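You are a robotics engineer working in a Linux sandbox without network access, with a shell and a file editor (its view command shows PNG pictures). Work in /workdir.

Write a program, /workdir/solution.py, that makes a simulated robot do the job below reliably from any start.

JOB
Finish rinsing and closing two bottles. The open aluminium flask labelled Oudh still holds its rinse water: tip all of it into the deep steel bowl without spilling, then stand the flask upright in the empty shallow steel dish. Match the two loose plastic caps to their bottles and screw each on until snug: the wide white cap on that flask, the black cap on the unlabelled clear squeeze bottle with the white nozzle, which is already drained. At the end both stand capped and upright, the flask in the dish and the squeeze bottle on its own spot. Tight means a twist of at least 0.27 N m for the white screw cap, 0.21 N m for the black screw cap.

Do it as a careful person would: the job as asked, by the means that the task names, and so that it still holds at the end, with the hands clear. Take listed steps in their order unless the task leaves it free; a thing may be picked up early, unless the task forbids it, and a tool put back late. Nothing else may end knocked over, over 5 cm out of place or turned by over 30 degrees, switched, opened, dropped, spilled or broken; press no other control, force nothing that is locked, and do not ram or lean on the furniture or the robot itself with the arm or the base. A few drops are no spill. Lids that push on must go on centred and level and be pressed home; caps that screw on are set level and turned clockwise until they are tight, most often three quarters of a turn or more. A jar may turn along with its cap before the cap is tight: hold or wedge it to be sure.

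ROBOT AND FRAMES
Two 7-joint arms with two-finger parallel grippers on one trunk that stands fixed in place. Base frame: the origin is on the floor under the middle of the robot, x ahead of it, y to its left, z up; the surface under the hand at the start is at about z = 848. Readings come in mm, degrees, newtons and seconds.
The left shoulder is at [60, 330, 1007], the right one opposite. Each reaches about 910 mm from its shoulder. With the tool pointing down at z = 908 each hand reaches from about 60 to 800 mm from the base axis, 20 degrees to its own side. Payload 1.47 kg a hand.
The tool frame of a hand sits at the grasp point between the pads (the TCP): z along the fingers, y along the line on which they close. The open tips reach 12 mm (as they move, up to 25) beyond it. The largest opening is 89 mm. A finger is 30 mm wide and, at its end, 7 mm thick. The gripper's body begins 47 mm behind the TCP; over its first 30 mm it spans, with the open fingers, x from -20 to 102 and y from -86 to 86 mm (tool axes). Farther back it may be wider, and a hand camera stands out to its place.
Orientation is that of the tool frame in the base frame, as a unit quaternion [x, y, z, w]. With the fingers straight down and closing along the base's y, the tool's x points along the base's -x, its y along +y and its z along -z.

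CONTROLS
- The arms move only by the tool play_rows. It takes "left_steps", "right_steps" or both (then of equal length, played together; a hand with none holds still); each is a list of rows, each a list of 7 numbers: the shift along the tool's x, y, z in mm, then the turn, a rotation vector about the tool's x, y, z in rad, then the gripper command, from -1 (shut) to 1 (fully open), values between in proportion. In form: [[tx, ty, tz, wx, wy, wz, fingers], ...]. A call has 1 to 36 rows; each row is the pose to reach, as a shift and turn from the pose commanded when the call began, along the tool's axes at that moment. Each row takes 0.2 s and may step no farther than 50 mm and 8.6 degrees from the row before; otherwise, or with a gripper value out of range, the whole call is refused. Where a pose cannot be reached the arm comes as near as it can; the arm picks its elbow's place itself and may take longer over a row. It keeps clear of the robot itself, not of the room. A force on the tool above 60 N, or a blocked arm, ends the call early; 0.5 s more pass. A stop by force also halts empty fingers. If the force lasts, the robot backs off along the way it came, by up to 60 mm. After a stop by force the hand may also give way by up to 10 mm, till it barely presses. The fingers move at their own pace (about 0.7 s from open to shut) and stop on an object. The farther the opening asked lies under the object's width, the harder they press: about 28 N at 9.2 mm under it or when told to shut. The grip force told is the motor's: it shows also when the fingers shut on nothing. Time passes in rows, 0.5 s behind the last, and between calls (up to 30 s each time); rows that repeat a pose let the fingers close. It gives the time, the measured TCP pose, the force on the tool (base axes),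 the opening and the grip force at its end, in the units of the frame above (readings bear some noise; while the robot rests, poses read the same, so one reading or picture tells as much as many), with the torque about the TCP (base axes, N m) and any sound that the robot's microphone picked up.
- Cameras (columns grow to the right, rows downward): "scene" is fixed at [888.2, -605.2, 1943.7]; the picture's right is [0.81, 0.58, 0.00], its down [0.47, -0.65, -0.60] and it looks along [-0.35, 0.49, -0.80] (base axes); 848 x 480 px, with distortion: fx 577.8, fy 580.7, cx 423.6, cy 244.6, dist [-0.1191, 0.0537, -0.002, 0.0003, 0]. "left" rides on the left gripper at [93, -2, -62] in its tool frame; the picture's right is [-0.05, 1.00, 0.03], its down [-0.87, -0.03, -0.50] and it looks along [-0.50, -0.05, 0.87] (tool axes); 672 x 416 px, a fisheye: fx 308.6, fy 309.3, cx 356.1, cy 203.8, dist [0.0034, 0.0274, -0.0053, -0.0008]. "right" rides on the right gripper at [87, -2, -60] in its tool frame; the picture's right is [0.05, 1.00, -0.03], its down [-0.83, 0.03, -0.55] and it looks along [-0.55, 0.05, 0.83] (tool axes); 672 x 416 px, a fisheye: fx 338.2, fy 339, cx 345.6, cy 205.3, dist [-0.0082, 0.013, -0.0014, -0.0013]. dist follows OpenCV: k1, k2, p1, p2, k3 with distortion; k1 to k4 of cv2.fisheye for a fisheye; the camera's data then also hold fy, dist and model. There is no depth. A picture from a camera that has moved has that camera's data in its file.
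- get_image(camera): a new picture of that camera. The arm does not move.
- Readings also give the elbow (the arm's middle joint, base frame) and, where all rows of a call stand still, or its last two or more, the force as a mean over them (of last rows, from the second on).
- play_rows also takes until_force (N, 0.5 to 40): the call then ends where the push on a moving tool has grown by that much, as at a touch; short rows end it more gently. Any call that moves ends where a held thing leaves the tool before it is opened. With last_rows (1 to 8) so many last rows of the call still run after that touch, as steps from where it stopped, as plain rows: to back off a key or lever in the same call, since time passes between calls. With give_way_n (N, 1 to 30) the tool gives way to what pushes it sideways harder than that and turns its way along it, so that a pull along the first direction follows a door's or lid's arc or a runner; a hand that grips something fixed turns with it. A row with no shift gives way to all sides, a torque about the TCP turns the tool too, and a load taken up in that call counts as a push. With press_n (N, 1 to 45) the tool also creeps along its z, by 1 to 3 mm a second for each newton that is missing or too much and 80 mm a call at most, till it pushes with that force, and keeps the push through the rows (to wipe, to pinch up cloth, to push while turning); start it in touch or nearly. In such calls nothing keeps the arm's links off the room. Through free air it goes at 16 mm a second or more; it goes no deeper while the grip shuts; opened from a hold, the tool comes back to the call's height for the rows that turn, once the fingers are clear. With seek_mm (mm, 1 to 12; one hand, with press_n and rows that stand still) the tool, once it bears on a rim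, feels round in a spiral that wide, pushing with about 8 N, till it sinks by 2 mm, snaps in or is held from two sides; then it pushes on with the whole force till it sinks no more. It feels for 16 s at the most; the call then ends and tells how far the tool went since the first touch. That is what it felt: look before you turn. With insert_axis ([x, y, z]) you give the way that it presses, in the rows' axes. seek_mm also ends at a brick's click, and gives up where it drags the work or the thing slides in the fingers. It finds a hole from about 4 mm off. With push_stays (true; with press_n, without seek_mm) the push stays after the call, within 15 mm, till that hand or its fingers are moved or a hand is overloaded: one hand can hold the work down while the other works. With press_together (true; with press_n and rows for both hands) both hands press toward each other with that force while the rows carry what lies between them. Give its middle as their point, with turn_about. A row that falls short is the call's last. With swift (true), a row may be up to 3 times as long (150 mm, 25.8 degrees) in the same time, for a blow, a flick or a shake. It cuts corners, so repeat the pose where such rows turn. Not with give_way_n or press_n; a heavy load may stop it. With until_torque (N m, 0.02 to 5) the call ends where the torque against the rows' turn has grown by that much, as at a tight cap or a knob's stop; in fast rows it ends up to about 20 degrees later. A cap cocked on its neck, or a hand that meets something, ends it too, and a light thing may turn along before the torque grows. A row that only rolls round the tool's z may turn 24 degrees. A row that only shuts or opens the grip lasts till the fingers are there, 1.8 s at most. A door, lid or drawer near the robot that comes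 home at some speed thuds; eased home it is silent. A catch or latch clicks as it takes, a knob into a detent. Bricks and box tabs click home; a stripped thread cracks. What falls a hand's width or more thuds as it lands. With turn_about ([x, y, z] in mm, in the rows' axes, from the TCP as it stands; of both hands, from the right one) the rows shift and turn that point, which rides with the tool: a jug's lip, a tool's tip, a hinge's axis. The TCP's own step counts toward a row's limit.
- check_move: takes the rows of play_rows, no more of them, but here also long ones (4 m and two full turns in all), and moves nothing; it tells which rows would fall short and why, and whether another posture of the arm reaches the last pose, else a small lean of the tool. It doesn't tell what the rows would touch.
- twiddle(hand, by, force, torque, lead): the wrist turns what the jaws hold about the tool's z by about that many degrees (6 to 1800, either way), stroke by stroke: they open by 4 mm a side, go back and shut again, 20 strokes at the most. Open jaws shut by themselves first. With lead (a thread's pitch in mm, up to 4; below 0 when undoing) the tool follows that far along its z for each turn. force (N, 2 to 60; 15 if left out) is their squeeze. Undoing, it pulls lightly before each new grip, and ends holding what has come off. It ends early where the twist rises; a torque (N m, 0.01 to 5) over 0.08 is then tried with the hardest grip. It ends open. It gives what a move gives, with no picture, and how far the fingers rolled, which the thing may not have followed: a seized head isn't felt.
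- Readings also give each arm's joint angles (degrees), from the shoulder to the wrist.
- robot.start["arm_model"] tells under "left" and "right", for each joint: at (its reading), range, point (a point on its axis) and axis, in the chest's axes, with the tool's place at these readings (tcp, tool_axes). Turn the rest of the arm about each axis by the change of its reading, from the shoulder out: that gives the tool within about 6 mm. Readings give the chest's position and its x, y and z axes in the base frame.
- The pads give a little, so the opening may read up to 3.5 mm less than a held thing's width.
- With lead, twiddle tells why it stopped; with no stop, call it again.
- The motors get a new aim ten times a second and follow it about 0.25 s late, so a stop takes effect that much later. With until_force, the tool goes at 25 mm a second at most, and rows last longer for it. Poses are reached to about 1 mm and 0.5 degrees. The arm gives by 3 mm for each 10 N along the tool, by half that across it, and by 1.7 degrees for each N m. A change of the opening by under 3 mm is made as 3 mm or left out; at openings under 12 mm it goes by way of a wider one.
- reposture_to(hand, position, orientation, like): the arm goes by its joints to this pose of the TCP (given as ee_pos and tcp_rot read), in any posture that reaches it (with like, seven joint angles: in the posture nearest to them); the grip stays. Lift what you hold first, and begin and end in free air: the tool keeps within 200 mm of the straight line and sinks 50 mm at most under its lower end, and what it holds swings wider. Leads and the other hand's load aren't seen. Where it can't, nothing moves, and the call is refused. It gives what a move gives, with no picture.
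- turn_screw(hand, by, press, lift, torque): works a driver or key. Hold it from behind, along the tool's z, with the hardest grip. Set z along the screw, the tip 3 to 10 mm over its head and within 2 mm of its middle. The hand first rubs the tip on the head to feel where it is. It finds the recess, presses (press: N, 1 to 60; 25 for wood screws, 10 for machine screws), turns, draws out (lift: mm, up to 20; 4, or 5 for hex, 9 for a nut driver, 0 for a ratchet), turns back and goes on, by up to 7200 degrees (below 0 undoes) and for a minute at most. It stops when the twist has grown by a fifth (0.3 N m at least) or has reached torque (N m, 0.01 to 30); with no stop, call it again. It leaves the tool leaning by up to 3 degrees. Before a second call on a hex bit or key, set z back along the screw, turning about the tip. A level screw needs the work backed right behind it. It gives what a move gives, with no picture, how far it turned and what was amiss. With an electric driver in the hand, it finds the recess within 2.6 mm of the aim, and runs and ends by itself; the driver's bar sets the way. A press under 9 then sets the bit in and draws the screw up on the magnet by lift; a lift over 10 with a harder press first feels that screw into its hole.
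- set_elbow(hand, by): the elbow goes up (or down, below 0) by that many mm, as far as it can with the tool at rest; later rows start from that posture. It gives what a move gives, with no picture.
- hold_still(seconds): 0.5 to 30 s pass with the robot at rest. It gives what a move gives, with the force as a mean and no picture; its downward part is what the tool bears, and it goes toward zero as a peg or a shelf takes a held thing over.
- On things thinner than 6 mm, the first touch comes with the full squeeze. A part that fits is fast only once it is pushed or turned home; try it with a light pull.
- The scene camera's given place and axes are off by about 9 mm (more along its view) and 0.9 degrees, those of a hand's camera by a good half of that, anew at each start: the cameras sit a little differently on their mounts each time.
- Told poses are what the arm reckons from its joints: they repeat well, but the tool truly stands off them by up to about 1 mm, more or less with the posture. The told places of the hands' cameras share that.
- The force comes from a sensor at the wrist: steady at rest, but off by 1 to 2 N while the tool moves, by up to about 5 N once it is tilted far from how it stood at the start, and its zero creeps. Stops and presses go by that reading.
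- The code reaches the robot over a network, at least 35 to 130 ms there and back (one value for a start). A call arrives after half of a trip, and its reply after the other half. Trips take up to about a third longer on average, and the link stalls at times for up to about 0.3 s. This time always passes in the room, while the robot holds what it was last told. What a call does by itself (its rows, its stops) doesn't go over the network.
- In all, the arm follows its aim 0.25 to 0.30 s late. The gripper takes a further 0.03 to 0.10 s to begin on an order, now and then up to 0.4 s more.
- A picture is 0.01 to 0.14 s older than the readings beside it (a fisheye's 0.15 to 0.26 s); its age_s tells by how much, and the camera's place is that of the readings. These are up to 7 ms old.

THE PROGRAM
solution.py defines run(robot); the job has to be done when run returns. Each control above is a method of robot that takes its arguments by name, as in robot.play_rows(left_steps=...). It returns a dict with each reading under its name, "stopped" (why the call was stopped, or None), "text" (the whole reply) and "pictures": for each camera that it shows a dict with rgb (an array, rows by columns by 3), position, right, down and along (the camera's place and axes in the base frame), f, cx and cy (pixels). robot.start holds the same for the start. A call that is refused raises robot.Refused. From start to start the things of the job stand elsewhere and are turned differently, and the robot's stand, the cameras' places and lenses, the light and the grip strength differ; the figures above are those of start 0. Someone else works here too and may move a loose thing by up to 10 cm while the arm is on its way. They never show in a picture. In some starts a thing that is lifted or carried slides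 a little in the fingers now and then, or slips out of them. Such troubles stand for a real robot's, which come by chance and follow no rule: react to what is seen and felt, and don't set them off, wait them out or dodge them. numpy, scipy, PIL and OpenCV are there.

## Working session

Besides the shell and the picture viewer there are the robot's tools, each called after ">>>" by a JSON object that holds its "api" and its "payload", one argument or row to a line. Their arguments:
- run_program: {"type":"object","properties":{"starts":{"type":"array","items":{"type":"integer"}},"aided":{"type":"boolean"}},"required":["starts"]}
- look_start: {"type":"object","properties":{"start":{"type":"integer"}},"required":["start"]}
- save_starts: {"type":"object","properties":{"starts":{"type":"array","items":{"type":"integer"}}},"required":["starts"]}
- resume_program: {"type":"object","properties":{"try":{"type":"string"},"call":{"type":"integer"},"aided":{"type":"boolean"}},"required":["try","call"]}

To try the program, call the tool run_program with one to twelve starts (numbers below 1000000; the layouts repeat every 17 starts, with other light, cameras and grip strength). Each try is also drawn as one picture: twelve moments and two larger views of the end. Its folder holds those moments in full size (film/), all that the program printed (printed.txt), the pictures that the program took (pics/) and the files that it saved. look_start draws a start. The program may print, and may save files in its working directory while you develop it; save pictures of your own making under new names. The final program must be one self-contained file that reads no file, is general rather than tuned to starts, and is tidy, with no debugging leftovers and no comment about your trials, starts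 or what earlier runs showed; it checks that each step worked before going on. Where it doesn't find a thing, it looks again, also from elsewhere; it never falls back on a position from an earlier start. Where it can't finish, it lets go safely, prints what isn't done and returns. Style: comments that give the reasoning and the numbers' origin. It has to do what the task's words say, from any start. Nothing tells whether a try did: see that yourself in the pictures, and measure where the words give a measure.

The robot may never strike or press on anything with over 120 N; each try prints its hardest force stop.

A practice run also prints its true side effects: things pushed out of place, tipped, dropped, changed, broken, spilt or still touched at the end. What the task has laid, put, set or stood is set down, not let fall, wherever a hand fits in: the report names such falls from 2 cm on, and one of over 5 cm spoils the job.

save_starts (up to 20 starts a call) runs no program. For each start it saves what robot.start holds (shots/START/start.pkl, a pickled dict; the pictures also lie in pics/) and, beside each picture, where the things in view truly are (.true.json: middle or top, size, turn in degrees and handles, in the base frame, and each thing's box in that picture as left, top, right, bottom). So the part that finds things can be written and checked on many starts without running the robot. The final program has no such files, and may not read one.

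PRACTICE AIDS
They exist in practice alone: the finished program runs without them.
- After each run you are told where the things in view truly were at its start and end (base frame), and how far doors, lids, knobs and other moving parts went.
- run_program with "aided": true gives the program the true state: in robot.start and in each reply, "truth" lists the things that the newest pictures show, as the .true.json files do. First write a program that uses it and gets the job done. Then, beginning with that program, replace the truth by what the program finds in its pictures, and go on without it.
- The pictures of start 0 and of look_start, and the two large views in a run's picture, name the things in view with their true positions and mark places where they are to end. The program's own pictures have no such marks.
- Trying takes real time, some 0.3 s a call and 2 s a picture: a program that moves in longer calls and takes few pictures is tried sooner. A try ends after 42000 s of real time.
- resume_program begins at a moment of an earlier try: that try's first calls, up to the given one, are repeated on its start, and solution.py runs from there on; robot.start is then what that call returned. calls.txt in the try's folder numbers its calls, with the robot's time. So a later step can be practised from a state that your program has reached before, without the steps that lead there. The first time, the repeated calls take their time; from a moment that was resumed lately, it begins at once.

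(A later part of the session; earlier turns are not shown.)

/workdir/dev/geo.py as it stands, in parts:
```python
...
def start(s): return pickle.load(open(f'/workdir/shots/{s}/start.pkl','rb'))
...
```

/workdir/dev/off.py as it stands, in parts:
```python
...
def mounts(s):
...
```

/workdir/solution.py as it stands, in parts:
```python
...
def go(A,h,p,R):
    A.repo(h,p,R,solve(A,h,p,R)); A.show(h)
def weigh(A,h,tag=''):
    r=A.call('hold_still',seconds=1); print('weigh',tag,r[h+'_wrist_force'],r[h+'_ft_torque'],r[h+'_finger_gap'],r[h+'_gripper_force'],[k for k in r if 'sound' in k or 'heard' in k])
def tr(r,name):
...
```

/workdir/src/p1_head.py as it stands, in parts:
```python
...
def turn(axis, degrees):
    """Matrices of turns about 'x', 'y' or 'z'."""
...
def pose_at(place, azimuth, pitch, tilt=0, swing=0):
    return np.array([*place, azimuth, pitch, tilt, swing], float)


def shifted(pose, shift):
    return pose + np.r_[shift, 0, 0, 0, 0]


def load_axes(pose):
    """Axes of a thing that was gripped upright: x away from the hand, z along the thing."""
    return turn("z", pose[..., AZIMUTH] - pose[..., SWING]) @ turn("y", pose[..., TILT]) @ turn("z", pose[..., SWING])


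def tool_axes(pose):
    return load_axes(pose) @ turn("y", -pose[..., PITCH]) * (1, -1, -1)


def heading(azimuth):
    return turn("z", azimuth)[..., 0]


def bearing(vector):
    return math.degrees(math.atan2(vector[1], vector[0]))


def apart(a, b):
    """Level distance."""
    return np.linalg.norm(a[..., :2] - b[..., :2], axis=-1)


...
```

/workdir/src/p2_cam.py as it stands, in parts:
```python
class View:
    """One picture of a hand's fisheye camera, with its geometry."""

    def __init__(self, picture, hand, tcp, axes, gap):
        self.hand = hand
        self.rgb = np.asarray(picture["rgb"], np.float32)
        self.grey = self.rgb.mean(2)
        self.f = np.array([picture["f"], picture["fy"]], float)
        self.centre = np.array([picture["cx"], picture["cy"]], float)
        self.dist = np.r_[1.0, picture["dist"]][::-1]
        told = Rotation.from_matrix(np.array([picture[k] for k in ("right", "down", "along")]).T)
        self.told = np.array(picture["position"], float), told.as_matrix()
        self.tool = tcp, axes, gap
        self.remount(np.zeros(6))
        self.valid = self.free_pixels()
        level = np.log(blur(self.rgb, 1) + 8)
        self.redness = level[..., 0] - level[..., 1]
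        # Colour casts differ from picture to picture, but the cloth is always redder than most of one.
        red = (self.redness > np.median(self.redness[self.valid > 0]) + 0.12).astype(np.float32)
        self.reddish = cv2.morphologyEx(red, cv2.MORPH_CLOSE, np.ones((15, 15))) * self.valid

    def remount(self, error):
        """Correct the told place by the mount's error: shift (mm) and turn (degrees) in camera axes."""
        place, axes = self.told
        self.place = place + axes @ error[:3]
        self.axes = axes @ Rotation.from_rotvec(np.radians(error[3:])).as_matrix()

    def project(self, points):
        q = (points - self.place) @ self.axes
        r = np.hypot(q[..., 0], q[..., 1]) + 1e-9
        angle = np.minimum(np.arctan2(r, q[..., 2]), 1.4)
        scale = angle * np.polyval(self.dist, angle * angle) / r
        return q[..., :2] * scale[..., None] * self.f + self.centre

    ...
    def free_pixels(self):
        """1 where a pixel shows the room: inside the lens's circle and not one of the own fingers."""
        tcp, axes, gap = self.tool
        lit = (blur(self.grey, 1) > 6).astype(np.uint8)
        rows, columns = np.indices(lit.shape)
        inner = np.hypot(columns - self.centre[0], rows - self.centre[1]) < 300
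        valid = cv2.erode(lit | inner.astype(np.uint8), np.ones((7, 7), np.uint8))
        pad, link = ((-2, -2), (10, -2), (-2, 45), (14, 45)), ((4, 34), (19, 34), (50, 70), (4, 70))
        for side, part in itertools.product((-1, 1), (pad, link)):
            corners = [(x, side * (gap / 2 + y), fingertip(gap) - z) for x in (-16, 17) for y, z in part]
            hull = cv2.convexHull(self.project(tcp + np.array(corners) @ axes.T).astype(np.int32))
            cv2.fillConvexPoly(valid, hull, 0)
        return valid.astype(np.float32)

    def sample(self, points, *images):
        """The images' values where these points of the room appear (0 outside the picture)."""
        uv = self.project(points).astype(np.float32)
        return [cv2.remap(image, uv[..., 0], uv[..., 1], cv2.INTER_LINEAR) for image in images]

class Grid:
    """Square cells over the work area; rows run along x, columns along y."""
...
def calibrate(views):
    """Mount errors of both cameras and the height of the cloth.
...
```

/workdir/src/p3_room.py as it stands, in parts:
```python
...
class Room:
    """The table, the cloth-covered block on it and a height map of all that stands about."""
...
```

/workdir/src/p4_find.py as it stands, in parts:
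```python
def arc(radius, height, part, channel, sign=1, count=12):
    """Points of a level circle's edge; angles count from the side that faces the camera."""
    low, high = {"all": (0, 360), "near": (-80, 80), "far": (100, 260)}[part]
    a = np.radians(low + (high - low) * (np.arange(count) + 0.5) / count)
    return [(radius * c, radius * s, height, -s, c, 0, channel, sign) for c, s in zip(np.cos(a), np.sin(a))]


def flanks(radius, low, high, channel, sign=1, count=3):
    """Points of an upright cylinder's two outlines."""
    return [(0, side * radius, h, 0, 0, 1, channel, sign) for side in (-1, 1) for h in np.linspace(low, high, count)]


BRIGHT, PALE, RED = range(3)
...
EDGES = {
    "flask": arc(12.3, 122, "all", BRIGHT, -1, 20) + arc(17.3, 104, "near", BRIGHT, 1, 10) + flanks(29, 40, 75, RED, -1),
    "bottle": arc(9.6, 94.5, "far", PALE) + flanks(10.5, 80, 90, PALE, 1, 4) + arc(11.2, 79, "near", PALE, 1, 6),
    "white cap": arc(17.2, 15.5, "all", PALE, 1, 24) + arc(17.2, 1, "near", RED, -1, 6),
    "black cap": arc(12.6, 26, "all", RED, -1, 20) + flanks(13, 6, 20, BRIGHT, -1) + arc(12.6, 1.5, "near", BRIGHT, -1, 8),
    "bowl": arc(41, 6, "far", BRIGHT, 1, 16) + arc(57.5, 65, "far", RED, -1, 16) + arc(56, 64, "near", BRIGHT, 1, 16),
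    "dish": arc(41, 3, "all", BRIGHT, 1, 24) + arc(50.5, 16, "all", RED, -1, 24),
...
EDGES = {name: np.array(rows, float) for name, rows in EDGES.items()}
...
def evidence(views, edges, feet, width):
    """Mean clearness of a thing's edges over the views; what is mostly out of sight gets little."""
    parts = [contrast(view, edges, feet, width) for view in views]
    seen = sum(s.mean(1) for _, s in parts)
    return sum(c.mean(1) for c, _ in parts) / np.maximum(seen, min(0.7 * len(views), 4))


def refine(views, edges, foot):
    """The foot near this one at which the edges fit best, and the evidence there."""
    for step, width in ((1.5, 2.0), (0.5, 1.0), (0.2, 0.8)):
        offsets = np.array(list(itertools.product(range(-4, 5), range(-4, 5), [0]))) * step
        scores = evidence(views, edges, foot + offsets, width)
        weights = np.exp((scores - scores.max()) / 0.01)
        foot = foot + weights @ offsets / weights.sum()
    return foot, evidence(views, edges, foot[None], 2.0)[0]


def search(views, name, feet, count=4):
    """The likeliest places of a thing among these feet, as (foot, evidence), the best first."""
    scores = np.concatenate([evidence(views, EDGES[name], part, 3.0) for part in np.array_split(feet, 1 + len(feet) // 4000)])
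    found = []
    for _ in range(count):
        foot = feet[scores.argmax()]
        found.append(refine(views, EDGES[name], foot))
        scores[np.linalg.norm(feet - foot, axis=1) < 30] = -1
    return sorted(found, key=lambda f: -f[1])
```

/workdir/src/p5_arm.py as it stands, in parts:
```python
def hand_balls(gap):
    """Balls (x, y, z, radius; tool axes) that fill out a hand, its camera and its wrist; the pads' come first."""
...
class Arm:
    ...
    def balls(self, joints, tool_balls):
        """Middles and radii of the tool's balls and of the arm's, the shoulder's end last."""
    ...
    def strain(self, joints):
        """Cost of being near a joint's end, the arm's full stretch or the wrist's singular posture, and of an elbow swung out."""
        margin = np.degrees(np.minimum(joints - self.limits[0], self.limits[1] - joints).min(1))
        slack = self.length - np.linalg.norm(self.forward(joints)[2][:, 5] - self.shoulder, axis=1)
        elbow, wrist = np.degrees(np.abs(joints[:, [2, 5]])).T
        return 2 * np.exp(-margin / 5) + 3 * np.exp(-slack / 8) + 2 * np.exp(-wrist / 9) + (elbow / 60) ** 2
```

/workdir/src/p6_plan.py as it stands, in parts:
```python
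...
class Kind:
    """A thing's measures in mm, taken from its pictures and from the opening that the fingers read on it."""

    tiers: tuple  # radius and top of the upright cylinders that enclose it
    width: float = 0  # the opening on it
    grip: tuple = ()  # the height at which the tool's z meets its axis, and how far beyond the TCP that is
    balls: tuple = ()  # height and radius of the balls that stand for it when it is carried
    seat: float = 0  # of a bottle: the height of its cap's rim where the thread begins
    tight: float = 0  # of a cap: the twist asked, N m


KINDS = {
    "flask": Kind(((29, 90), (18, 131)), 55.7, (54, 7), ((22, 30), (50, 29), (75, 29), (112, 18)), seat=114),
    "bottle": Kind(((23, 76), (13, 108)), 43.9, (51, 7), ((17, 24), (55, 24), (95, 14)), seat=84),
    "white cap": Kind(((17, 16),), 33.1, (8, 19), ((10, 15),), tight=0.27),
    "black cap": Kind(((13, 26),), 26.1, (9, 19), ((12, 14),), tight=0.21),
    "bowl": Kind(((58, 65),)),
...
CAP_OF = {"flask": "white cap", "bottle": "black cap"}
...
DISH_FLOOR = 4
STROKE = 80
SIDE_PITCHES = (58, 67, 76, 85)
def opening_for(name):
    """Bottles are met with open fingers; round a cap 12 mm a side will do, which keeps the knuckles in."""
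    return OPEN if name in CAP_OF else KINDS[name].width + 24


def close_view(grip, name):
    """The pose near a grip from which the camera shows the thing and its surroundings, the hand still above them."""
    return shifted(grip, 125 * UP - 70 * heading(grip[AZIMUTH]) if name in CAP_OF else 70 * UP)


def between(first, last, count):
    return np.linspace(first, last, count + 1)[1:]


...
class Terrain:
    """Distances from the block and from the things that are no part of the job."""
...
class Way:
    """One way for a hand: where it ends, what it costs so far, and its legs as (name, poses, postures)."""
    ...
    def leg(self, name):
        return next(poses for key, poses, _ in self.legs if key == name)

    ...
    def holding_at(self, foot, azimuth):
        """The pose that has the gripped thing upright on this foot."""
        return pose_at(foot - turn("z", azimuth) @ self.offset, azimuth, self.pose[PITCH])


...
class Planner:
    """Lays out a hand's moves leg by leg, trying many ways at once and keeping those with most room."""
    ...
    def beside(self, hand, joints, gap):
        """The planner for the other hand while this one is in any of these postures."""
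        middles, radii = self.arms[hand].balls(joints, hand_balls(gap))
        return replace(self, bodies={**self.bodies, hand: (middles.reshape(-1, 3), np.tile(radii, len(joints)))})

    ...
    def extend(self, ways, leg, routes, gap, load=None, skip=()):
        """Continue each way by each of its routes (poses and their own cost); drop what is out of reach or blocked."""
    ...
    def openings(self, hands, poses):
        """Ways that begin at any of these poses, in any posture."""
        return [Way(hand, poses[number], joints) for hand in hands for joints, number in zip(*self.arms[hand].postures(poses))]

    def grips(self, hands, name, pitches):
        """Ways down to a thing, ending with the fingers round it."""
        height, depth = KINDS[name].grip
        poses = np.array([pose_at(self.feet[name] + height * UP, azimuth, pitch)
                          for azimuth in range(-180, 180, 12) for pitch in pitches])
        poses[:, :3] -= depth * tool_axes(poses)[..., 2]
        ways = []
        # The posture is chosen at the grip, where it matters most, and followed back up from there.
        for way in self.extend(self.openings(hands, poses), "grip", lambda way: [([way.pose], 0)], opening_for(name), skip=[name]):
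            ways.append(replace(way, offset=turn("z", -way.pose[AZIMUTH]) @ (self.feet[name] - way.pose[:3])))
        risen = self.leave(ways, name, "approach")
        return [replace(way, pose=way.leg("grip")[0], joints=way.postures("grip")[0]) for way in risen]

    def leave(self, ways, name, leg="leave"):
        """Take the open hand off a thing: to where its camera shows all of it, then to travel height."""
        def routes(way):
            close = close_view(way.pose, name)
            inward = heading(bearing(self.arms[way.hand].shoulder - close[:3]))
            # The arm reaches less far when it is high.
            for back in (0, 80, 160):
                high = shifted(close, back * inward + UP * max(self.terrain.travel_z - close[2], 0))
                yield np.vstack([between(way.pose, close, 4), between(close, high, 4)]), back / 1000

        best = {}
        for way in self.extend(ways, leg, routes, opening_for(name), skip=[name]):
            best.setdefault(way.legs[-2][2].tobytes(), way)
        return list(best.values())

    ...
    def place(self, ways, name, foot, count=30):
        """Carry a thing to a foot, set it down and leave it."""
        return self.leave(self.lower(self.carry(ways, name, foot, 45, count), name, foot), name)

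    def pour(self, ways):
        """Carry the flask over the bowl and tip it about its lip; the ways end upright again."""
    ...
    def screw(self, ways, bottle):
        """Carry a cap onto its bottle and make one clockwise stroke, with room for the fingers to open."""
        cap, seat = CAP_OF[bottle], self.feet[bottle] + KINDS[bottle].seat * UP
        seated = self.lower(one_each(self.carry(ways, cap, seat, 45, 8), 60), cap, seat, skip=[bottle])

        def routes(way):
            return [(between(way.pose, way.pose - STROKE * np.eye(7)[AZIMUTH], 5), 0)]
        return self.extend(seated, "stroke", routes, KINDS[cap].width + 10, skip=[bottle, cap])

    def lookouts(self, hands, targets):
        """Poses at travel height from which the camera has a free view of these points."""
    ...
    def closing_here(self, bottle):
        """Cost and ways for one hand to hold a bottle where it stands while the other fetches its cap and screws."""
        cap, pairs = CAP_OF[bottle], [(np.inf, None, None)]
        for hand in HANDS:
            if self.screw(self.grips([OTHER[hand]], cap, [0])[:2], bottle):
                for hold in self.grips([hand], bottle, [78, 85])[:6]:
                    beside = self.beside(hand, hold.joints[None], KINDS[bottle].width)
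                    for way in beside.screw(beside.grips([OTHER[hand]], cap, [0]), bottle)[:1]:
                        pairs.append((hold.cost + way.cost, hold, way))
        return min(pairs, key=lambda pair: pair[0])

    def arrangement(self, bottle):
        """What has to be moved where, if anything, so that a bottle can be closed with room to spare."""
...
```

```bash
cd /workdir; python - <<'EOF'
s=open('/workdir/src/p6_plan.py').read()
s=s.replace('self.grips([hand], bottle, [78, 85])[:6]','self.grips([hand], bottle, [84])[:5]')
s=s.replace('self.carry(ways, cap, seat, 45, 8)','self.carry(ways, cap, seat, 45, 4)')
open('/workdir/src/p6_plan.py','w').write(s)

s=open('/workdir/src/p2_cam.py').read()
s=s.replace('''    def __init__(self, picture, hand, tcp, axes, gap):
        self.hand = hand
''','''    def __init__(self, picture, hand, tool, mount, screens):
        """The tool is given as TCP, axes and opening; screens are balls (middles, radii) that hide the room."""
        self.hand, self.tool, self.screens = hand, tool, screens
''').replace('''        self.tool = tcp, axes, gap
        self.remount(np.zeros(6))
''','''        self.remount(mount)
''').replace("inside the lens's circle and not one of the own fingers.","inside the lens's circle, and neither an own finger nor a screen.")
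s=s.replace('''            cv2.fillConvexPoly(valid, hull, 0)
        return valid''','''            cv2.fillConvexPoly(valid, hull, 0)
        for middle, radius in zip(*self.screens):
            sight = middle - self.place
            if sight @ self.axes[:, 2] > 0.2 * np.linalg.norm(sight):
                outline = middle + (radius + 2) * heading(np.arange(0, 360, 24))[:, :2] @ np.linalg.svd(sight[None])[2][1:]
                cv2.fillConvexPoly(valid, self.project(outline).astype(np.int32), 0)
        return valid''')
open('/workdir/src/p2_cam.py','w').write(s)
EOF
cat > src/p7_rig.py <<'EOF'


class Trouble(Exception):
    """Something is not as planned: the hands are cleared, and the step is planned anew."""


PARKED = {hand: pose_at((300, 400 * SIDE[hand], 1150), 0, 0) for hand in HANDS}

# Speeds as millimetres and degrees a row.
BRISK, CAREFUL, POURING, FEELING = (30, 7), (14, 4), (10, 2.2), (1.5, 1)


class Rig:
    """The robot's controls in terms of poses; every move is checked against the readings."""

    def __init__(self, robot):
        self.robot, self.state = robot, robot.start
        self.arms = {hand: Arm(robot.start, hand) for hand in HANDS}
        self.mounts = dict.fromkeys(HANDS, np.zeros(6))
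        self.openings = dict.fromkeys(HANDS, OPEN)
        self.poses = dict.fromkeys(HANDS)
        self.held = dict.fromkeys(HANDS)

    def call(self, control, **arguments):
        try:
            reply = getattr(self.robot, control)(**arguments)
        except self.robot.Refused as refusal:
            raise Trouble(f"{control} was refused: {refusal}") from None
        if "left_ee_pos" in reply:
            self.state = reply
        return reply

    def reading(self, hand, name):
        return np.array(self.state[f"{hand}_{name}"], float)

    def joints(self, hand):
        return np.radians(self.reading(hand, "joint angles"))

    def tool(self, hand):
        axes = Rotation.from_quat(self.reading(hand, "tcp_rot")).as_matrix()
        return self.reading(hand, "ee_pos"), axes, float(self.reading(hand, "finger_gap"))

    def body(self, hand):
        middles, radii = self.arms[hand].balls(self.joints(hand)[None], hand_balls(self.tool(hand)[2]))
        return middles[0], radii

    def view(self, hand, picture=None):
        if picture is None:
            # A picture is up to 0.26 s older than the readings, so the arm has to be at rest for that long.
            self.call("hold_still", seconds=0.5)
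            picture = self.call("get_image", camera=hand)["pictures"][hand]
        return View(picture, hand, self.tool(hand), self.mounts[hand], self.body(OTHER[hand]))

    def steps(self, hand, rows):
        """The argument for these shifts and turns, with the fingers as they were last told."""
        return {f"{hand}_steps": [[*map(float, row), 2 * self.openings[hand] / OPEN - 1] for row in rows]}

    def rows_to(self, hand, poses):
        tcp, axes, _ = self.tool(hand)
        return np.hstack([(poses[:, :3] - tcp) @ axes, Rotation.from_matrix(axes.T @ tool_axes(poses)).as_rotvec()])

    def play(self, hand, rows, **options):
        """Play rows, make sure that the load is still there, and tell why they were stopped, if they were."""
        stopped = self.call("play_rows", **self.steps(hand, rows), **options)["stopped"]
        self.poses[hand] = np.r_[self.reading(hand, "ee_pos"), self.poses[hand][3:]]
        name = self.held[hand]
        if name and abs(self.tool(hand)[2] - KINDS[name].width) > 3:
            self.held[hand] = None
            raise Trouble(f"the {hand} hand does not hold the {name}: its opening reads {self.tool(hand)[2]:.0f} mm")
        return stopped

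    def fingers(self, hand, opening, holding=None):
        self.openings[hand], self.held[hand] = opening, holding
        self.play(hand, np.zeros((2, 6)))

    def can_reach(self, hand, poses):
        return "fall short" not in self.call("check_move", **self.steps(hand, self.rows_to(hand, poses)))["text"]

    def move(self, hand, poses, speed, **options):
        """Go through these poses, easing in and out. With a force to feel for, tell whether it was met."""
        poses = np.vstack([self.poses[hand], poses])
        fine = np.vstack([poses[0]] + [between(a, b, 10) for a, b in zip(poses, poses[1:])])
        attitudes = Rotation.from_matrix(tool_axes(fine))
        lengths = np.maximum(np.linalg.norm(np.diff(fine[:, :3], axis=0), axis=1) / speed[0],
                             np.degrees((attitudes[1:] * attitudes[:-1].inv()).magnitude()) / speed[1])
        marks = np.r_[0, np.cumsum(lengths + 1e-6)]
        # A call takes 36 rows, and easing adds two.
        calls = math.ceil(marks[-1] / 34)
        count = math.ceil(marks[-1] / calls) + 2
        progress = np.cumsum(np.minimum.reduce([np.arange(1, count + 1), np.arange(count, 0, -1), np.full(count, 3)]))
        for number in range(calls):
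            at = (number + progress / progress[-1]) * marks[-1] / calls
            part = np.stack([np.interp(at, marks, column) for column in fine.T], 1)
            try:
                stopped = self.play(hand, self.rows_to(hand, part), **options)
            finally:
                rests = np.linalg.norm(self.rows_to(hand, part) * (1, 1, 1, 100, 100, 100), axis=1)
                self.poses[hand][3:] = part[-1 if rests[-1] < 5 else rests.argmin(), 3:]
            if stopped and options:
                return True
            if stopped or rests[-1] > 5:
                raise Trouble(f"the {hand} hand did not arrive: {stopped or 'it fell short'}")
        return False

    def travel(self, hand, pose, joints=None):
        """Go by the joints from one pose at travel height to another."""
        if joints is None:
            postures = self.arms[hand].postures(pose[None])[0]
            joints = postures[np.argmin(self.arms[hand].strain(postures) + np.abs(postures[:, 4]))]
        orientation = Rotation.from_matrix(tool_axes(pose)).as_quat()
        reply = self.call("reposture_to", hand=hand, position=pose[:3].tolist(), orientation=orientation.tolist(),
                          like=np.degrees(joints).tolist())
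        if reply["stopped"] or np.linalg.norm(self.reading(hand, "ee_pos") - pose[:3]) > 5:
            raise Trouble(f"the {hand} arm did not arrive: {reply['stopped']}")
        self.poses[hand] = pose.copy()

    def park(self, hand):
        if np.linalg.norm(self.reading(hand, "ee_pos") - PARKED[hand][:3]) > 5:
            self.travel(hand, PARKED[hand])
EOF
cat > src/p8_job.py <<'EOF'


# The left hand's first looks (x, y, z, azimuth, pitch); the right hand's are their mirror images.
SURVEY = ((430, 170, 1060, -90, 20), (380, 60, 1060, 0, 35), (520, 120, 1080, -20, 65), (730, 90, 1060, -25, 40),
          (600, 80, 1060, 60, 20), (640, 230, 1060, -80, 45), (720, 390, 1060, -10, 15), (470, 440, 1080, -25, 50))


class Job:
    def __init__(self, robot):
        self.rig = Rig(robot)
        self.terrain = None
        self.feet = {}
        self.offsets = {}
        self.emptied = False
        self.capped = set()

    def planner(self):
        return Planner(self.rig.arms, self.terrain, dict(self.feet), {hand: self.rig.body(hand) for hand in HANDS})

    def here(self, hand):
        """The way that begins where the hand is."""
        return [Way(hand, self.rig.poses[hand], self.rig.joints(hand), offset=self.offsets.get(hand))]

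    def survey(self):
        rig = self.rig
        views = [rig.view(hand, rig.robot.start["pictures"][hand]) for hand in HANDS]
        rig.park("right")
        for hand in HANDS:
            for x, y, z, azimuth, pitch in SURVEY:
                rig.travel(hand, pose_at((x, SIDE[hand] * y, z), SIDE[hand] * azimuth, pitch))
                views.append(rig.view(hand))
            rig.park(hand)
        rig.mounts, cloth_z, _ = calibrate(views)
        room = Room(views, cloth_z)
        cells = room.grid.at(room.ground)
        on_table = ndimage.binary_dilation(room.rises > 0, iterations=6) & ~room.block & (np.abs(cells[..., 1]) < 450)
        for name in KINDS:
            found = search(views, name, cells[room.block if name in ("bottle", "black cap") else on_table])
            self.feet[name] = found[0][0]
        self.terrain = Terrain(room, self.feet)

    def look(self, name, view):
        """Bring a thing's place up to date from this view, and tell how far off it was."""
        foot, clearness = refine([view], self.edges(name), self.feet[name])
        if clearness < 0.4 or apart(foot, self.feet[name]) > 4:
            offsets = Grid(3, (-120, -120), (121, 121)).at(0).reshape(-1, 3)
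            foot, clearness = search([view], name, self.feet[name] + offsets, edges=self.edges(name))[0]
        if clearness < 0.25:
            raise Trouble(f"the {name} is not to be seen near where it was")
        shift, self.feet[name] = foot - self.feet[name], foot
        return shift

    def edges(self, name):
        return EDGES[f"capped {name}" if name in self.capped else name]

    @staticmethod
    def best(ways, purpose):
        if not ways:
            raise Trouble(f"there is no free way to {purpose}")
        return ways[0]

    def take(self, way, name):
        """Go down to a thing, look at it once more, and grip it."""
        rig, hand = self.rig, way.hand
        grip, approach = way.leg("grip")[0], way.leg("approach")
        rig.travel(hand, approach[-1], way.postures("approach")[-1])
        rig.fingers(hand, opening_for(name))
        rig.move(hand, close_view(grip, name), BRISK)
        self.look(name, rig.view(hand))
        target = way.holding_at(self.feet[name], grip[AZIMUTH])
        if apart(target, grip) > 10:
            raise Trouble(f"the {name} stands {apart(target, grip):.0f} mm from where it was")
        if name in CAP_OF:
            rig.move(hand, target, CAREFUL)
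        else:
            # The fingertips feel for the ground, so that they get as much of the low cap as they can.
            rig.move(hand, shifted(target, 30 * UP), CAREFUL)
            rig.move(hand, shifted(target, 7 * UP), CAREFUL, until_force=3)
            if not rig.move(hand, shifted(target, -10 * UP), FEELING, until_force=2.5) or rig.poses[hand][2] > target[2] + 7:
                raise Trouble(f"the fingers did not come down beside the {name}")
            rig.move(hand, shifted(rig.poses[hand], 3 * UP), CAREFUL)
        rig.fingers(hand, 0, holding=name)
        offset = turn("z", -grip[AZIMUTH]) @ (self.feet[name] - rig.poses[hand][:3])
        # The jaws centre the thing between them.
        self.offsets[hand] = offset * (1, 0, 1)
        rig.view(hand)

    def carry(self, way):
        self.rig.move(way.hand, way.leg("lift"), CAREFUL)
        self.rig.move(way.hand, way.leg("cross"), CAREFUL)

    def let_go(self, hand, name):
        """Open the hand, take it off the thing, and see that the thing stands."""
        rig = self.rig
        pose = rig.poses[hand]
        self.feet[name] = np.r_[(pose[:3] + load_axes(pose) @ self.offsets[hand])[:2], self.feet[name][2]]
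        route = self.best(self.planner().leave(self.here(hand), name), f"leave the {name}").leg("leave")
        rig.fingers(hand, opening_for(name))
        rig.move(hand, close_view(pose, name), CAREFUL)
        view = rig.view(hand)
        rig.move(hand, route[-1], BRISK)
        self.look(name, view)

    def set_down(self, hand, name, foot):
        """Lower the held thing until it is felt to stand, and let go."""
        rig = self.rig
        target = self.here(hand)[0].holding_at(foot, rig.poses[hand][AZIMUTH])
        rig.move(hand, shifted(target, 20 * UP), CAREFUL)
        if not rig.move(hand, shifted(target, -12 * UP), FEELING, until_force=3):
            raise Trouble(f"the {name} found nothing to stand on")
        self.feet[name] = foot
        self.let_go(hand, name)

    def shift(self, name, foot):
        way = self.best(self.planner().shift(name, foot), f"move the {name}")
        self.take(way, name)
        self.carry(self.best(self.planner().place(self.here(way.hand), name, foot), f"carry the {name}"))
        self.set_down(way.hand, name, foot)
        self.rig.park(way.hand)

    def in_dish(self):
        return self.feet["dish"] + DISH_FLOOR * UP

    def post_lookout(self, way, names):
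        """Have the idle hand watch these things from where it is out of the other's way."""
        postures = np.vstack([joints[::-3] for _, _, joints in way.legs])
        planner = self.planner().beside(way.hand, postures, OPEN)
        rims = [self.feet[name] + KINDS[name].tiers[0][0] * heading(np.arange(0, 360, 45)) + KINDS[name].tiers[0][1] * UP
                for name in names]
        lookout = self.best(planner.lookouts([OTHER[way.hand]], np.vstack(rims)), "watch")
        self.rig.travel(lookout.hand, lookout.pose, lookout.joints)

    def empty_flask(self):
        rig, planner = self.rig, self.planner()
        ways = planner.place(planner.pour(planner.grips(HANDS, "flask", SIDE_PITCHES)), "flask", self.in_dish())
        way = self.best(ways, "empty the flask")
        hand = way.hand
        self.post_lookout(way, ["bowl", "dish"])
        self.take(way, "flask")
        self.look("bowl", rig.view(OTHER[hand]))
        for _ in range(3):
            planner = self.planner()
            way = self.best(planner.place(planner.pour(self.here(hand)), "flask", self.in_dish()), "pour")
            self.carry(way)
            if np.linalg.norm(self.look("bowl", rig.view(OTHER[hand]))) < 6:
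                break
        upright, tip = rig.poses[hand].copy(), way.leg("tip")
        if not rig.can_reach(hand, tip):
            raise Trouble("the arm cannot tip the flask that way")
        rig.move(hand, tip[:4], CAREFUL)
        rig.move(hand, tip[4:], POURING)
        rig.call("hold_still", seconds=4)
        rig.view(OTHER[hand])
        rig.view(hand)
        rig.move(hand, np.vstack([tip[::-1], upright]), CAREFUL)
        self.emptied = True
        for _ in range(3):
            self.carry(self.best(self.planner().place(self.here(hand), "flask", self.in_dish()), "the dish"))
            if np.linalg.norm(self.look("dish", rig.view(OTHER[hand]))) < 6:
                break
        self.set_down(hand, "flask", self.in_dish())
        for hand in HANDS:
            rig.park(hand)

    def seat_cap(self, hand, bottle):
        """Set the held cap on the neck and feel it down to where the thread begins."""
        rig = self.rig
        target = self.here(hand)[0].holding_at(self.feet[bottle] + KINDS[bottle].seat * UP, rig.poses[hand][AZIMUTH])
        rig.move(hand, shifted(target, 28 * UP), CAREFUL)
        rig.view(hand)
        rig.view(OTHER[hand])
        rig.move(hand, shifted(target, -6 * UP), FEELING, until_force=3)
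        for _ in range(4):
            # A cap that rests on the lip or the nozzle's shoulder is 8 mm or more too high.
            if rig.poses[hand][2] < target[2] + 4:
                return
            rig.play(hand, np.zeros((2, 6)), press_n=8, seek_mm=4)
        raise Trouble(f"the cap does not go onto the {bottle}")

    def twist(self, hand):
        return float(self.rig.call("hold_still", seconds=0.5)[f"{hand}_ft_torque"][2])

    def turn_cap(self, hand, angles, **options):
        return self.rig.play(hand, np.outer(np.radians(angles), np.eye(6)[5]), **options)

    def regrip(self, hand, cap, first):
        """Open, turn back to the stroke's first azimuth and grip again. Tells the torque that the free hand reads."""
        rig = self.rig
        rig.fingers(hand, KINDS[cap].width + 10)
        back = (bearing(rig.tool(hand)[1][:, 0]) - first + 180) % 360 - 180
        self.turn_cap(hand, between(0, back, 6))
        zero = self.twist(hand)
        rig.fingers(hand, 0, holding=cap)
        return zero

    def tighten(self, hand, cap):
        rig = self.rig
        first = rig.poses[hand][AZIMUTH]
        for _ in range(10):
            stopped = self.turn_cap(hand, between(0, STROKE, 16), press_n=4, until_torque=0.2)
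            zero = self.regrip(hand, cap, first)
            if stopped:
                break
        for _ in range(50):
            self.turn_cap(hand, [1.5, 1.5])
            if self.twist(hand) - zero > 1.6 * KINDS[cap].tight:
                return
        raise Trouble(f"the {cap} does not get tight")

    def close(self, bottle):
        rig, cap = self.rig, CAP_OF[bottle]
        home = self.feet[bottle]
        moves = self.planner().arrangement(bottle)
        if moves is None:
            raise Trouble(f"there is no place where both hands can close the {bottle}")
        for name, foot in moves.items():
            self.shift(name, foot)
        _, hold, fetch = self.planner().closing_here(bottle)
        self.take(hold, bottle)
        pose = rig.poses[hold.hand]
        self.feet[bottle] = pose[:3] + load_axes(pose) @ self.offsets[hold.hand]
        hand = fetch.hand
        self.take(fetch, cap)
        self.carry(self.best(self.planner().screw(self.here(hand), bottle), f"carry the {cap}"))
        self.seat_cap(hand, bottle)
        self.tighten(hand, cap)
        self.capped.add(bottle)
        del self.feet[cap]
        rig.fingers(hand, KINDS[cap].width + 10)
        rig.move(hand, self.best(self.planner().leave(self.here(hand), cap, skip=[bottle]), "leave the cap").leg("leave"), BRISK)
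        rig.park(hand)
        rig.fingers(hand, OPEN)
        rig.view(hold.hand)
        self.let_go(hold.hand, bottle)
        rig.park(hold.hand)
        if bottle in moves:
            self.shift(bottle, home)


def run(robot):
    job = Job(robot)
    job.survey()
    job.empty_flask()
    job.close("flask")
    job.close("bottle")
EOF
python - <<'EOF'
s=open('/workdir/src/p6_plan.py').read()
s=s.replace('def leave(self, ways, name, leg="leave"):','def leave(self, ways, name, leg="leave", skip=()):').replace('self.extend(ways, leg, routes, opening_for(name), skip=[name])','self.extend(ways, leg, routes, opening_for(name), skip=[name, *skip])')
open('/workdir/src/p6_plan.py','w').write(s)
s=open('/workdir/src/p4_find.py').read()
s=s.replace('''def search(views, name, feet, count=4):
    """The likeliest places of a thing among these feet, as (foot, evidence), the best first."""
''','''def search(views, name, feet, count=4, edges=None):
    """The likeliest places of a thing among these feet, as (foot, evidence), the best first."""
    edges = EDGES[name] if edges is None else edges
''').replace('evidence(views, EDGES[name], part','evidence(views, edges, part').replace('refine(views, EDGES[name], foot)','refine(views, edges, foot)')
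s=s.replace('''    "bowl": arc(41''','''    "capped flask": arc(17.2, 126, "all", PALE, 1, 24) + flanks(29, 40, 75, RED, -1),
    "capped bottle": arc(12.6, 106, "all", RED, -1, 20) + flanks(13, 86, 100, BRIGHT, -1) + arc(12.6, 82, "near", BRIGHT, -1, 8),
    "bowl": arc(41''')
open('/workdir/src/p4_find.py','w').write(s)
EOF
cat > dev/dbg.py <<'EOF'


# ---- development only ----
import pickle, traceback, time as _time
np.set_printoptions(precision=1, suppress=True, linewidth=220)
_log = open("log.txt", "w"); _views = []
def L(*a): print(*a, file=_log, flush=True)
_call = Rig.call
def _c(self, control, **k):
    try: r = _call(self, control, **k)
    except Trouble as e: L("   REFUSED", control, e); raise
    self.n = getattr(self, "n", 0) + 1
    h = k.get("hand") or k.get("camera") or ("left" if "left_steps" in k else "right" if "right_steps" in k else getattr(self, "lasthand", "left")); self.lasthand = h
    if control == "check_move": L("   ", self.n, "check", r["text"][:200]); return r
    if control == "get_image":
        for t in r.get("truth", []):
            if t["name"] in ("aluminium flask", "white screw cap", "black screw cap", "plain plastic bottle", "steel wash bowl", "steel drip dish"):
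                key = (t["centre"], t.get("tilt"), t.get("yaw")); seen = self.__dict__.setdefault("seen", {})
                if key not in seen.setdefault(t["name"], []): seen[t["name"]].append(key); L("        TRUE", t["name"], t["centre"], "foot", t.get("foot_top_z"), "yaw", t.get("yaw"), "tilt", t.get("tilt"))
        self.truth = r.get("truth"); return r
    if h in HANDS and "left_ee_pos" in r:
        R = Rotation.from_quat(r[h + "_tcp_rot"]).as_matrix()
        extra = {a: b for a, b in r.items() if not a.startswith(("left", "right", "chest", "text", "time", "stopped", "pictures", "truth"))}
        L("   ", self.n, "t%.0f" % r["time"], control[:6], h[0], np.array(r[h + "_ee_pos"]), "yaw %.1f" % (bearing(R[:, 1]) + 90), "F", r[h + "_wrist_force"], "T", r[h + "_ft_torque"], "g", r[h + "_finger_gap"], "q", np.round(r[h + "_joint angles"]).astype(int).tolist(),
          {a: b for a, b in k.items() if not a.endswith("steps") and a not in ("position", "orientation", "like", "hand", "seconds")} or "", (r["stopped"] or "")[:110], extra or "")
    return r
Rig.call = _c
_vi = View.__init__
def _v(self, picture, hand, tool, mount, screens):
    _vi(self, picture, hand, tool, mount, screens)
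    p = dict(picture); p["rgb"] = cv2.imencode(".png", np.asarray(p["rgb"], np.uint8))[1]
    self.number = len(_views); _views.append((p, hand, tool, mount, screens, getattr(_job[0].rig, "truth", None))); L("      view", self.number, hand)
View.__init__ = _v
def _wrap(cls, name):
    f = getattr(cls, name)
    def g(self, *a, **k):
        def s(x):
            if isinstance(x, Way): return f"Way({x.hand} {x.cost:.1f} " + " | ".join(f"{n} {np.round(p[-1]).astype(int).tolist()} q{np.round(np.degrees(j[-1])).astype(int).tolist()}" for n, p, j in x.legs) + ")"
            if isinstance(x, View): return f"view{x.number}"
            return str(x)
        L(name, *map(s, a)); r = f(self, *a, **k)
        if r is not None: L("  ->", name, s(r))
        return r
    setattr(cls, name, g)
for _n, _f in list(vars(Job).items()):
    if callable(_f) and not isinstance(_f, staticmethod) and _n not in ("__init__", "planner", "here", "edges", "in_dish", "twist", "turn_cap"): _wrap(Job, _n)
_wrap(Planner, "arrangement")
_refine = refine
def refine(views, edges, foot, *a, **k):
    r = _refine(views, edges, foot, *a, **k)
    if len(views) < 4 or r[1] > 0.4: L("        refine", [n for n, e in EDGES.items() if e is edges], foot, "->", r[0], "%.2f" % r[1])
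    return r
_job = []; _ji = Job.__init__
def _j(self, robot): _job.append(self); _ji(self, robot)
Job.__init__ = _j
_run = run
def run(robot):
    t = _time.process_time()
    try: _run(robot)
    except Exception: e = traceback.format_exc(); L(e); print(e[-500:])
    finally:
        j = _job[0]; room = None
        if j.terrain: room = {k: v for k, v in j.terrain.room.__dict__.items() if k != "grid"}
        pickle.dump(dict(views=_views, mounts=j.rig.mounts, room=room, feet=j.feet, start={k: v for k, v in robot.start.items() if k != "pictures"}), open("dump.pkl", "wb"))
        print("robot %.0f s, cpu %.0f s" % (j.rig.state["time"], _time.process_time() - t))
EOF
cat > dev/build.sh <<'EOF'
#!/bin/bash
cd /workdir; cat src/p*.py > solution.py; [ "$1" = final ] || cat dev/dbg.py >> solution.py; python -c "import ast;ast.parse(open('/workdir/solution.py').read())"; wc -l solution.py
EOF
chmod +x dev/build.sh; dev/build.sh
```

```text
1321 solution.py
```

>>> {"api": "run_program", "payload": {
  "starts": [3,1],
  "aided": true
}}

```text
start 3: the program ran to its end; ended at 170 s after 84 calls; force stops 0; side effects: oudh flask is still touched; picture: runs/014_start3/film.png
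truly, at the start (base frame, mm): aluminium flask middle [534.0, -194.0, 784.0], turned -94.0 degrees; steel wash bowl middle [618.0, -90.0, 756.0], turned -107.0 degrees; steel drip dish middle [425.0, -167.0, 732.0], turned -94.0 degrees; plain plastic bottle middle [858.0, 4.0, 899.0], turned -94.0 degrees
truly, at the end (base frame, mm): aluminium flask middle [426.0, -164.0, 789.0], turned -64.0 degrees; steel wash bowl middle [618.0, -90.0, 756.0], turned -107.0 degrees; steel drip dish middle [425.0, -167.0, 732.0], turned -94.0 degrees; plain plastic bottle middle [858.0, 4.0, 899.0], turned -94.0 degrees; white screw cap middle [508.0, -283.0, 731.0], turned -94.0 degrees; small glass beaker middle [560.0, -389.0, 752.0], turned -66.0 degrees; felt pen middle [558.0, 96.0, 727.0], turned 4.0 degrees; syringe plunger middle [626.0, 84.0, 732.0], slid to -0.0 (shut 0.0, open 58.0); syringe middle [630.0, 102.0, 732.0], turned -100.0 degrees; small steel funnel middle [682.0, -406.0, 743.0], turned -57.0 degrees; roller plug middle [558.0, 235.0, 733.0], turned 103.0 degrees; sponge middle [516.0, -554.0, 736.0]; roller plug middle [569.0, 257.0, 733.0], turned 36.0 degrees; roller plug middle [599.0, 232.0, 733.0], turned 10.0 degrees; black screw cap middle [791.0, 59.0, 866.0], turned -94.0 degrees; steel plug dish middle [578.0, 239.0, 731.0], turned -94.0 degrees
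truly, parts that move: syringe plunger slides from 0 (shut) to 58 (open) mm: -0 at the start, -0 to -0 on the way, -0 at the end; atomiser button slides from 0 (shut) to 6 (open) mm: -0 at the start, -0 to -0 on the way, -0 at the end; oil pump slides from 0 (shut) to 13 (open) mm: -0 at the start, -0 to -0 on the way, -0 at the end
ile "solution.py", line 1297, in g
    L(name, *map(s, a)); r = f(self, *a, **k)
                             ~^^^^^^^^^^^^^^^
  File "solution.py", line 1108, in let_go
    route = self.best(self.planner().leave(self.here(hand), name), f"leave the {name}").leg("leave")
                      ~~~~~~~~~~~~~~~~~~~~^^^^^^^^^^^^^^^^^^^^^^^
  File "solution.py", line 752, in leave
    best.setdefault(way.legs[-2][2].tobytes(), way)
                    ~~~~~~~~^^^^
IndexError: tuple index out of range

robot 170 s, cpu 28 s

start 1: the program ran to its end; ended at 164 s after 84 calls; force stops 0; side effects: oudh flask is still touched; picture: runs/014_start1/film.png
truly, at the start (base frame, mm): aluminium flask middle [740.0, 70.0, 769.0], turned 97.0 degrees; steel wash bowl middle [705.0, -69.0, 741.0], turned -71.0 degrees; steel drip dish middle [852.0, 63.0, 717.0], turned 97.0 degrees; plain plastic bottle middle [459.0, -185.0, 884.0], turned 97.0 degrees; white nozzle middle [459.0, -185.0, 930.0], turned 97.0 degrees; roll-on bottle middle [386.0, -3.0, 871.0], turned 97.0 degrees; roller plug middle [423.0, -99.0, 844.0], turned -37.0 degrees; black screw cap middle [534.0, -227.0, 851.0], turned 97.0 degrees; oil pump middle [331.0, 408.0, 897.0], slid to -0.0 (shut 0.0, open 13.0); glass stirring rod middle [382.0, 271.0, 767.0], turned 131.0 degrees; atomiser button middle [523.0, 314.0, 806.0], slid to -0.0 (shut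 0.0, open 6.0); steel tumbler middle [392.0, 260.0, 743.0], turned 131.0 degrees
truly, at the end (base frame, mm): aluminium flask middle [851.0, 64.0, 774.0], turned 127.0 degrees; steel wash bowl middle [705.0, -69.0, 741.0], turned -71.0 degrees; steel drip dish middle [852.0, 63.0, 717.0], turned 97.0 degrees; plain plastic bottle middle [459.0, -185.0, 884.0], turned 97.0 degrees; white screw cap middle [749.0, 161.0, 716.0], turned 97.0 degrees; small glass beaker middle [702.0, 252.0, 737.0], turned 62.0 degrees; small steel funnel middle [588.0, 201.0, 728.0], turned 106.0 degrees; felt pen middle [771.0, -220.0, 712.0], turned -165.0 degrees; black screw cap middle [593.0, -462.0, 801.0], turned 100.0 degrees; black screw cap middle [534.0, -227.0, 851.0], turned 97.0 degrees; syringe plunger middle [701.0, -221.0, 717.0], slid to -0.0 (shut 0.0, open 58.0); syringe middle [701.0, -239.0, 717.0], turned 91.0 degrees; white nozzle middle [459.0, -185.0, 930.0], turned 97.0 degrees; black screw cap middle [573.0, -555.0, 801.0], turned 98.0 degrees; roller plug middle [756.0, -361.0, 718.0], turned -159.0 degrees; roller plug middle [768.0, -384.0, 718.0], turned -92.0 degrees
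truly, parts that move: oil pump slides from 0 (shut) to 13 (open) mm: -0 at the start, -0 to -0 on the way, -0 at the end; atomiser button slides from 0 (shut) to 6 (open) mm: -0 at the start, -0 to -0 on the way, -0 at the end; kitchen scale tare button slides from 0 (shut) to 2 (open) mm: -0 at the start, -0 to -0 on the way, -0 at the end; gift case lid turns from 0 (shut) to 105 (open) degrees: -0 at the start, -0 to -0 on the way, -0 at the end; syringe plunger slides from 0 (shut) to 58 (open) mm: -0 at the start, -0 to -0 on the way, -0 at the end
ile "solution.py", line 1297, in g
    L(name, *map(s, a)); r = f(self, *a, **k)
                             ~^^^^^^^^^^^^^^^
  File "solution.py", line 1108, in let_go
    route = self.best(self.planner().leave(self.here(hand), name), f"leave the {name}").leg("leave")
                      ~~~~~~~~~~~~~~~~~~~~^^^^^^^^^^^^^^^^^^^^^^^
  File "solution.py", line 752, in leave
    best.setdefault(way.legs[-2][2].tobytes(), way)
                    ~~~~~~~~^^^^
IndexError: tuple index out of range

robot 164 s, cpu 26 s
```

```bash
cd /workdir; python - <<'EOF'
s=open('/workdir/src/p6_plan.py').read()
s=s.replace("best.setdefault(way.legs[-2][2].tobytes(), way)","best.setdefault(tuple(map(id, way.legs[:-1])), way)")
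open('/workdir/src/p6_plan.py','w').write(s)
EOF
dev/build.sh; ls -la runs/014_start1; grep -v "hold_s\|repost.*1060\.\|view [0-9]* " runs/014_start1/log.txt | cut -c1-420 | tail -62
```

```text
1321 solution.py
total 14416
drwxr-xr-x  4 agent agent     4096 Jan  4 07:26 .
drwxr-xr-x 28 agent agent     4096 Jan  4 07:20 ..
-rw-r--r--  1 agent agent     1787 Jan  1  1970 calls.txt
-rw-r--r--  1 agent agent 12795863 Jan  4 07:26 dump.pkl
drwxr-xr-x  2 agent agent     4096 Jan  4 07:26 film
-rw-r--r--  1 agent agent  1853719 Jan  1  1970 film.png
-rw-r--r--  1 agent agent    14268 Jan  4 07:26 log.txt
drwxr-xr-x  2 agent agent     4096 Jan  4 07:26 pics
-rw-r--r--  1 agent agent      523 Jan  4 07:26 printed.txt
-rw-r--r--  1 agent agent    69259 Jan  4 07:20 solution.py
  -> look [-0.3 -0.5  0. ]
    58 t108 play_r l [738.6  75.8 765.8] yaw -71.9 F [0.2, 0.6, 0.3] T [0.01, 0.05, 0.0] g 88.7 q [6, 59, 2, 78, 91, 55, -133]   
    59 t110 play_r l [739.1  75.9 765.8] yaw -72.1 F [0.0, 0.0, 0.4] T [0.06, 0.05, 0.04] g 56.4 q [6, 59, 2, 78, 91, 55, -133]   
        TRUE aluminium flask [741.0, 70.0, 769.0] foot [708.0, 831.0] yaw 97.0 tilt 0
look bowl view20
        refine ['bowl'] [705.1 -68.9 709.2] -> [705.8 -69.4 709.2] 0.74
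  -> look [ 0.6 -0.6  0. ]
carry Way(left 3.2 lift [739, 76, 886, -72, 67, 0, 0] q[7, 45, 0, 84, 86, 56, -123] | cross [719, -63, 886, -72, 67, 0, 0] q[19, 48, 5, 80, 91, 43, -121] | tip [746, -36, 888, -102, 67, 135, 30] q[79, 84, -74, 78, 1, 22, -73] | lift [719, -63, 921, -72, 67, 0, 0] q[19, 44, 4, 80, 89, 43, -117] | cross [847, 67, 921, -42, 67, 0, 0] q[17, 53, 0, 66, 99, 24, -110] | lower [847, 67, 770, -42, 67, 0, 0] q[14, 71, 3, 56, 1
    64 t116 play_r l [739.9  76.1 885.3] yaw -72.1 F [0.4, 0.3, -0.6] T [0.01, 0.06, -0.03] g 56.4 q [7, 45, 1, 84, 85, 56, -122]   
    65 t119 play_r l [718.2 -63.3 885.4] yaw -71.7 F [0.2, 0.1, -0.5] T [0.03, 0.05, 0.01] g 56.4 q [19, 48, 5, 80, 92, 42, -121]   
        TRUE aluminium flask [720.0, -68.0, 889.0] foot [828.0, 951.0] yaw 97.0 tilt 0
look bowl view21
        refine ['bowl'] [705.8 -69.4 709.2] -> [706.1 -69.3 709.2] 0.49
  -> look [0.3 0.1 0. ]
    68 check every row is in reach
    69 t125 play_r l [745.   1. 834.] yaw 264.9 F [0.4, -0.1, -0.3] T [0.04, 0.07, 0.01] g 56.4 q [45, 54, -28, 75, 40, 32, -95]   
    70 t129 play_r l [753.9  -5.8 829.4] yaw 235.1 F [0.4, -0.3, 0.0] T [0.01, 0.07, 0.1] g 56.4 q [62, 67, -50, 72, 18, 29, -83]   
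    71 t134 play_r l [744.7 -36.9 887.8] yaw 205.8 F [0.4, -0.3, 0.2] T [-0.06, 0.05, 0.18] g 56.4 q [80, 85, -76, 78, 4, 22, -74]   
        TRUE aluminium flask [748.0, -39.0, 881.0] foot [812.0, 951.0] yaw -158.0 tilt 135
    77 t145 play_r l [747.1   2.  827.4] yaw 259.3 F [0.5, -0.2, 0.0] T [0.05, 0.08, 0.03] g 56.4 q [48, 56, -32, 74, 33, 31, -91]   
    78 t150 play_r l [718.  -62.6 884.8] yaw -72.2 F [0.1, 0.2, -0.4] T [0.0, 0.04, 0.01] g 56.4 q [16, 48, 9, 80, 89, 42, -121]   
carry Way(left 1.1 lift [718, -63, 920, -72, 67, 0, 0] q[16, 45, 8, 80, 87, 42, -117] | cross [847, 67, 920, -42, 67, 0, 0] q[14, 53, 4, 66, 97, 22, -111] | lower [847, 67, 770, -42, 67, 0, 0] q[12, 71, 7, 55, 110, 24, -129] | leave [795, 114, 1087, -42, 67, 0, 0] q[9, 28, 5, 84, 79, 25, -92])
    79 t152 play_r l [717.5 -62.4 920.2] yaw -71.8 F [0.1, 0.0, -0.1] T [0.05, 0.05, 0.02] g 56.4 q [17, 44, 7, 81, 88, 42, -117]   
    80 t155 play_r l [847.7  67.6 919.2] yaw -42.0 F [0.1, -0.1, 0.0] T [0.04, 0.03, 0.07] g 56.4 q [15, 54, 3, 66, 97, 23, -111]   
        TRUE aluminium flask [852.0, 63.0, 923.0] foot [861.0, 984.0] yaw 127.0 tilt 0
look dish view24
        refine ['dish'] [852.1  62.7 709.2] -> [852.2  63.3 709.2] 0.68
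  -> look [0.  0.7 0. ]
set_down left flask [852.2  63.3 713.2]
    83 t159 play_r l [846.7  67.7 789.7] yaw -42.0 F [0.2, -0.2, -0.1] T [0.05, 0.03, 0.07] g 56.4 q [13, 68, 6, 58, 109, 24, -128]   
    84 t164 play_r l [847.   68.  770.1] yaw -42.0 F [0.2, -0.5, 0.9] T [0.02, 0.01, 0.06] g 56.4 q [13, 71, 6, 55, 110, 24, -129] {'until_force': 3} stopped in row 18 (left hand): the force on the tool changed by as much as was asked; the commanded pose now l 
let_go left flask
Traceback (most recent call last):
  File "solution.py", line 1315, in run
    try: _run(robot)
         ~~~~^^^^^^^
  File "solution.py", line 1254, in run
    job.empty_flask()
    ~~~~~~~~~~~~~~~^^
  File "solution.py", line 1297, in g
    L(name, *map(s, a)); r = f(self, *a, **k)
                             ~^^^^^^^^^^^^^^^
  File "solution.py", line 1172, in empty_flask
    self.set_down(hand, "flask", self.in_dish())
    ~~~~~~~~~~~~~^^^^^^^^^^^^^^^^^^^^^^^^^^^^^^^
  File "solution.py", line 1297, in g
    L(name, *map(s, a)); r = f(self, *a, **k)
                             ~^^^^^^^^^^^^^^^
  File "solution.py", line 1123, in set_down
    self.let_go(hand, name)
    ~~~~~~~~~~~^^^^^^^^^^^^
  File "solution.py", line 1297, in g
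    L(name, *map(s, a)); r = f(self, *a, **k)
                             ~^^^^^^^^^^^^^^^
  File "solution.py", line 1108, in let_go
    route = self.best(self.planner().leave(self.here(hand), name), f"leave the {name}").leg("leave")
                      ~~~~~~~~~~~~~~~~~~~~^^^^^^^^^^^^^^^^^^^^^^^
  File "solution.py", line 752, in leave
    best.setdefault(way.legs[-2][2].tobytes(), way)
                    ~~~~~~~~^^^^
IndexError: tuple index out of range
```

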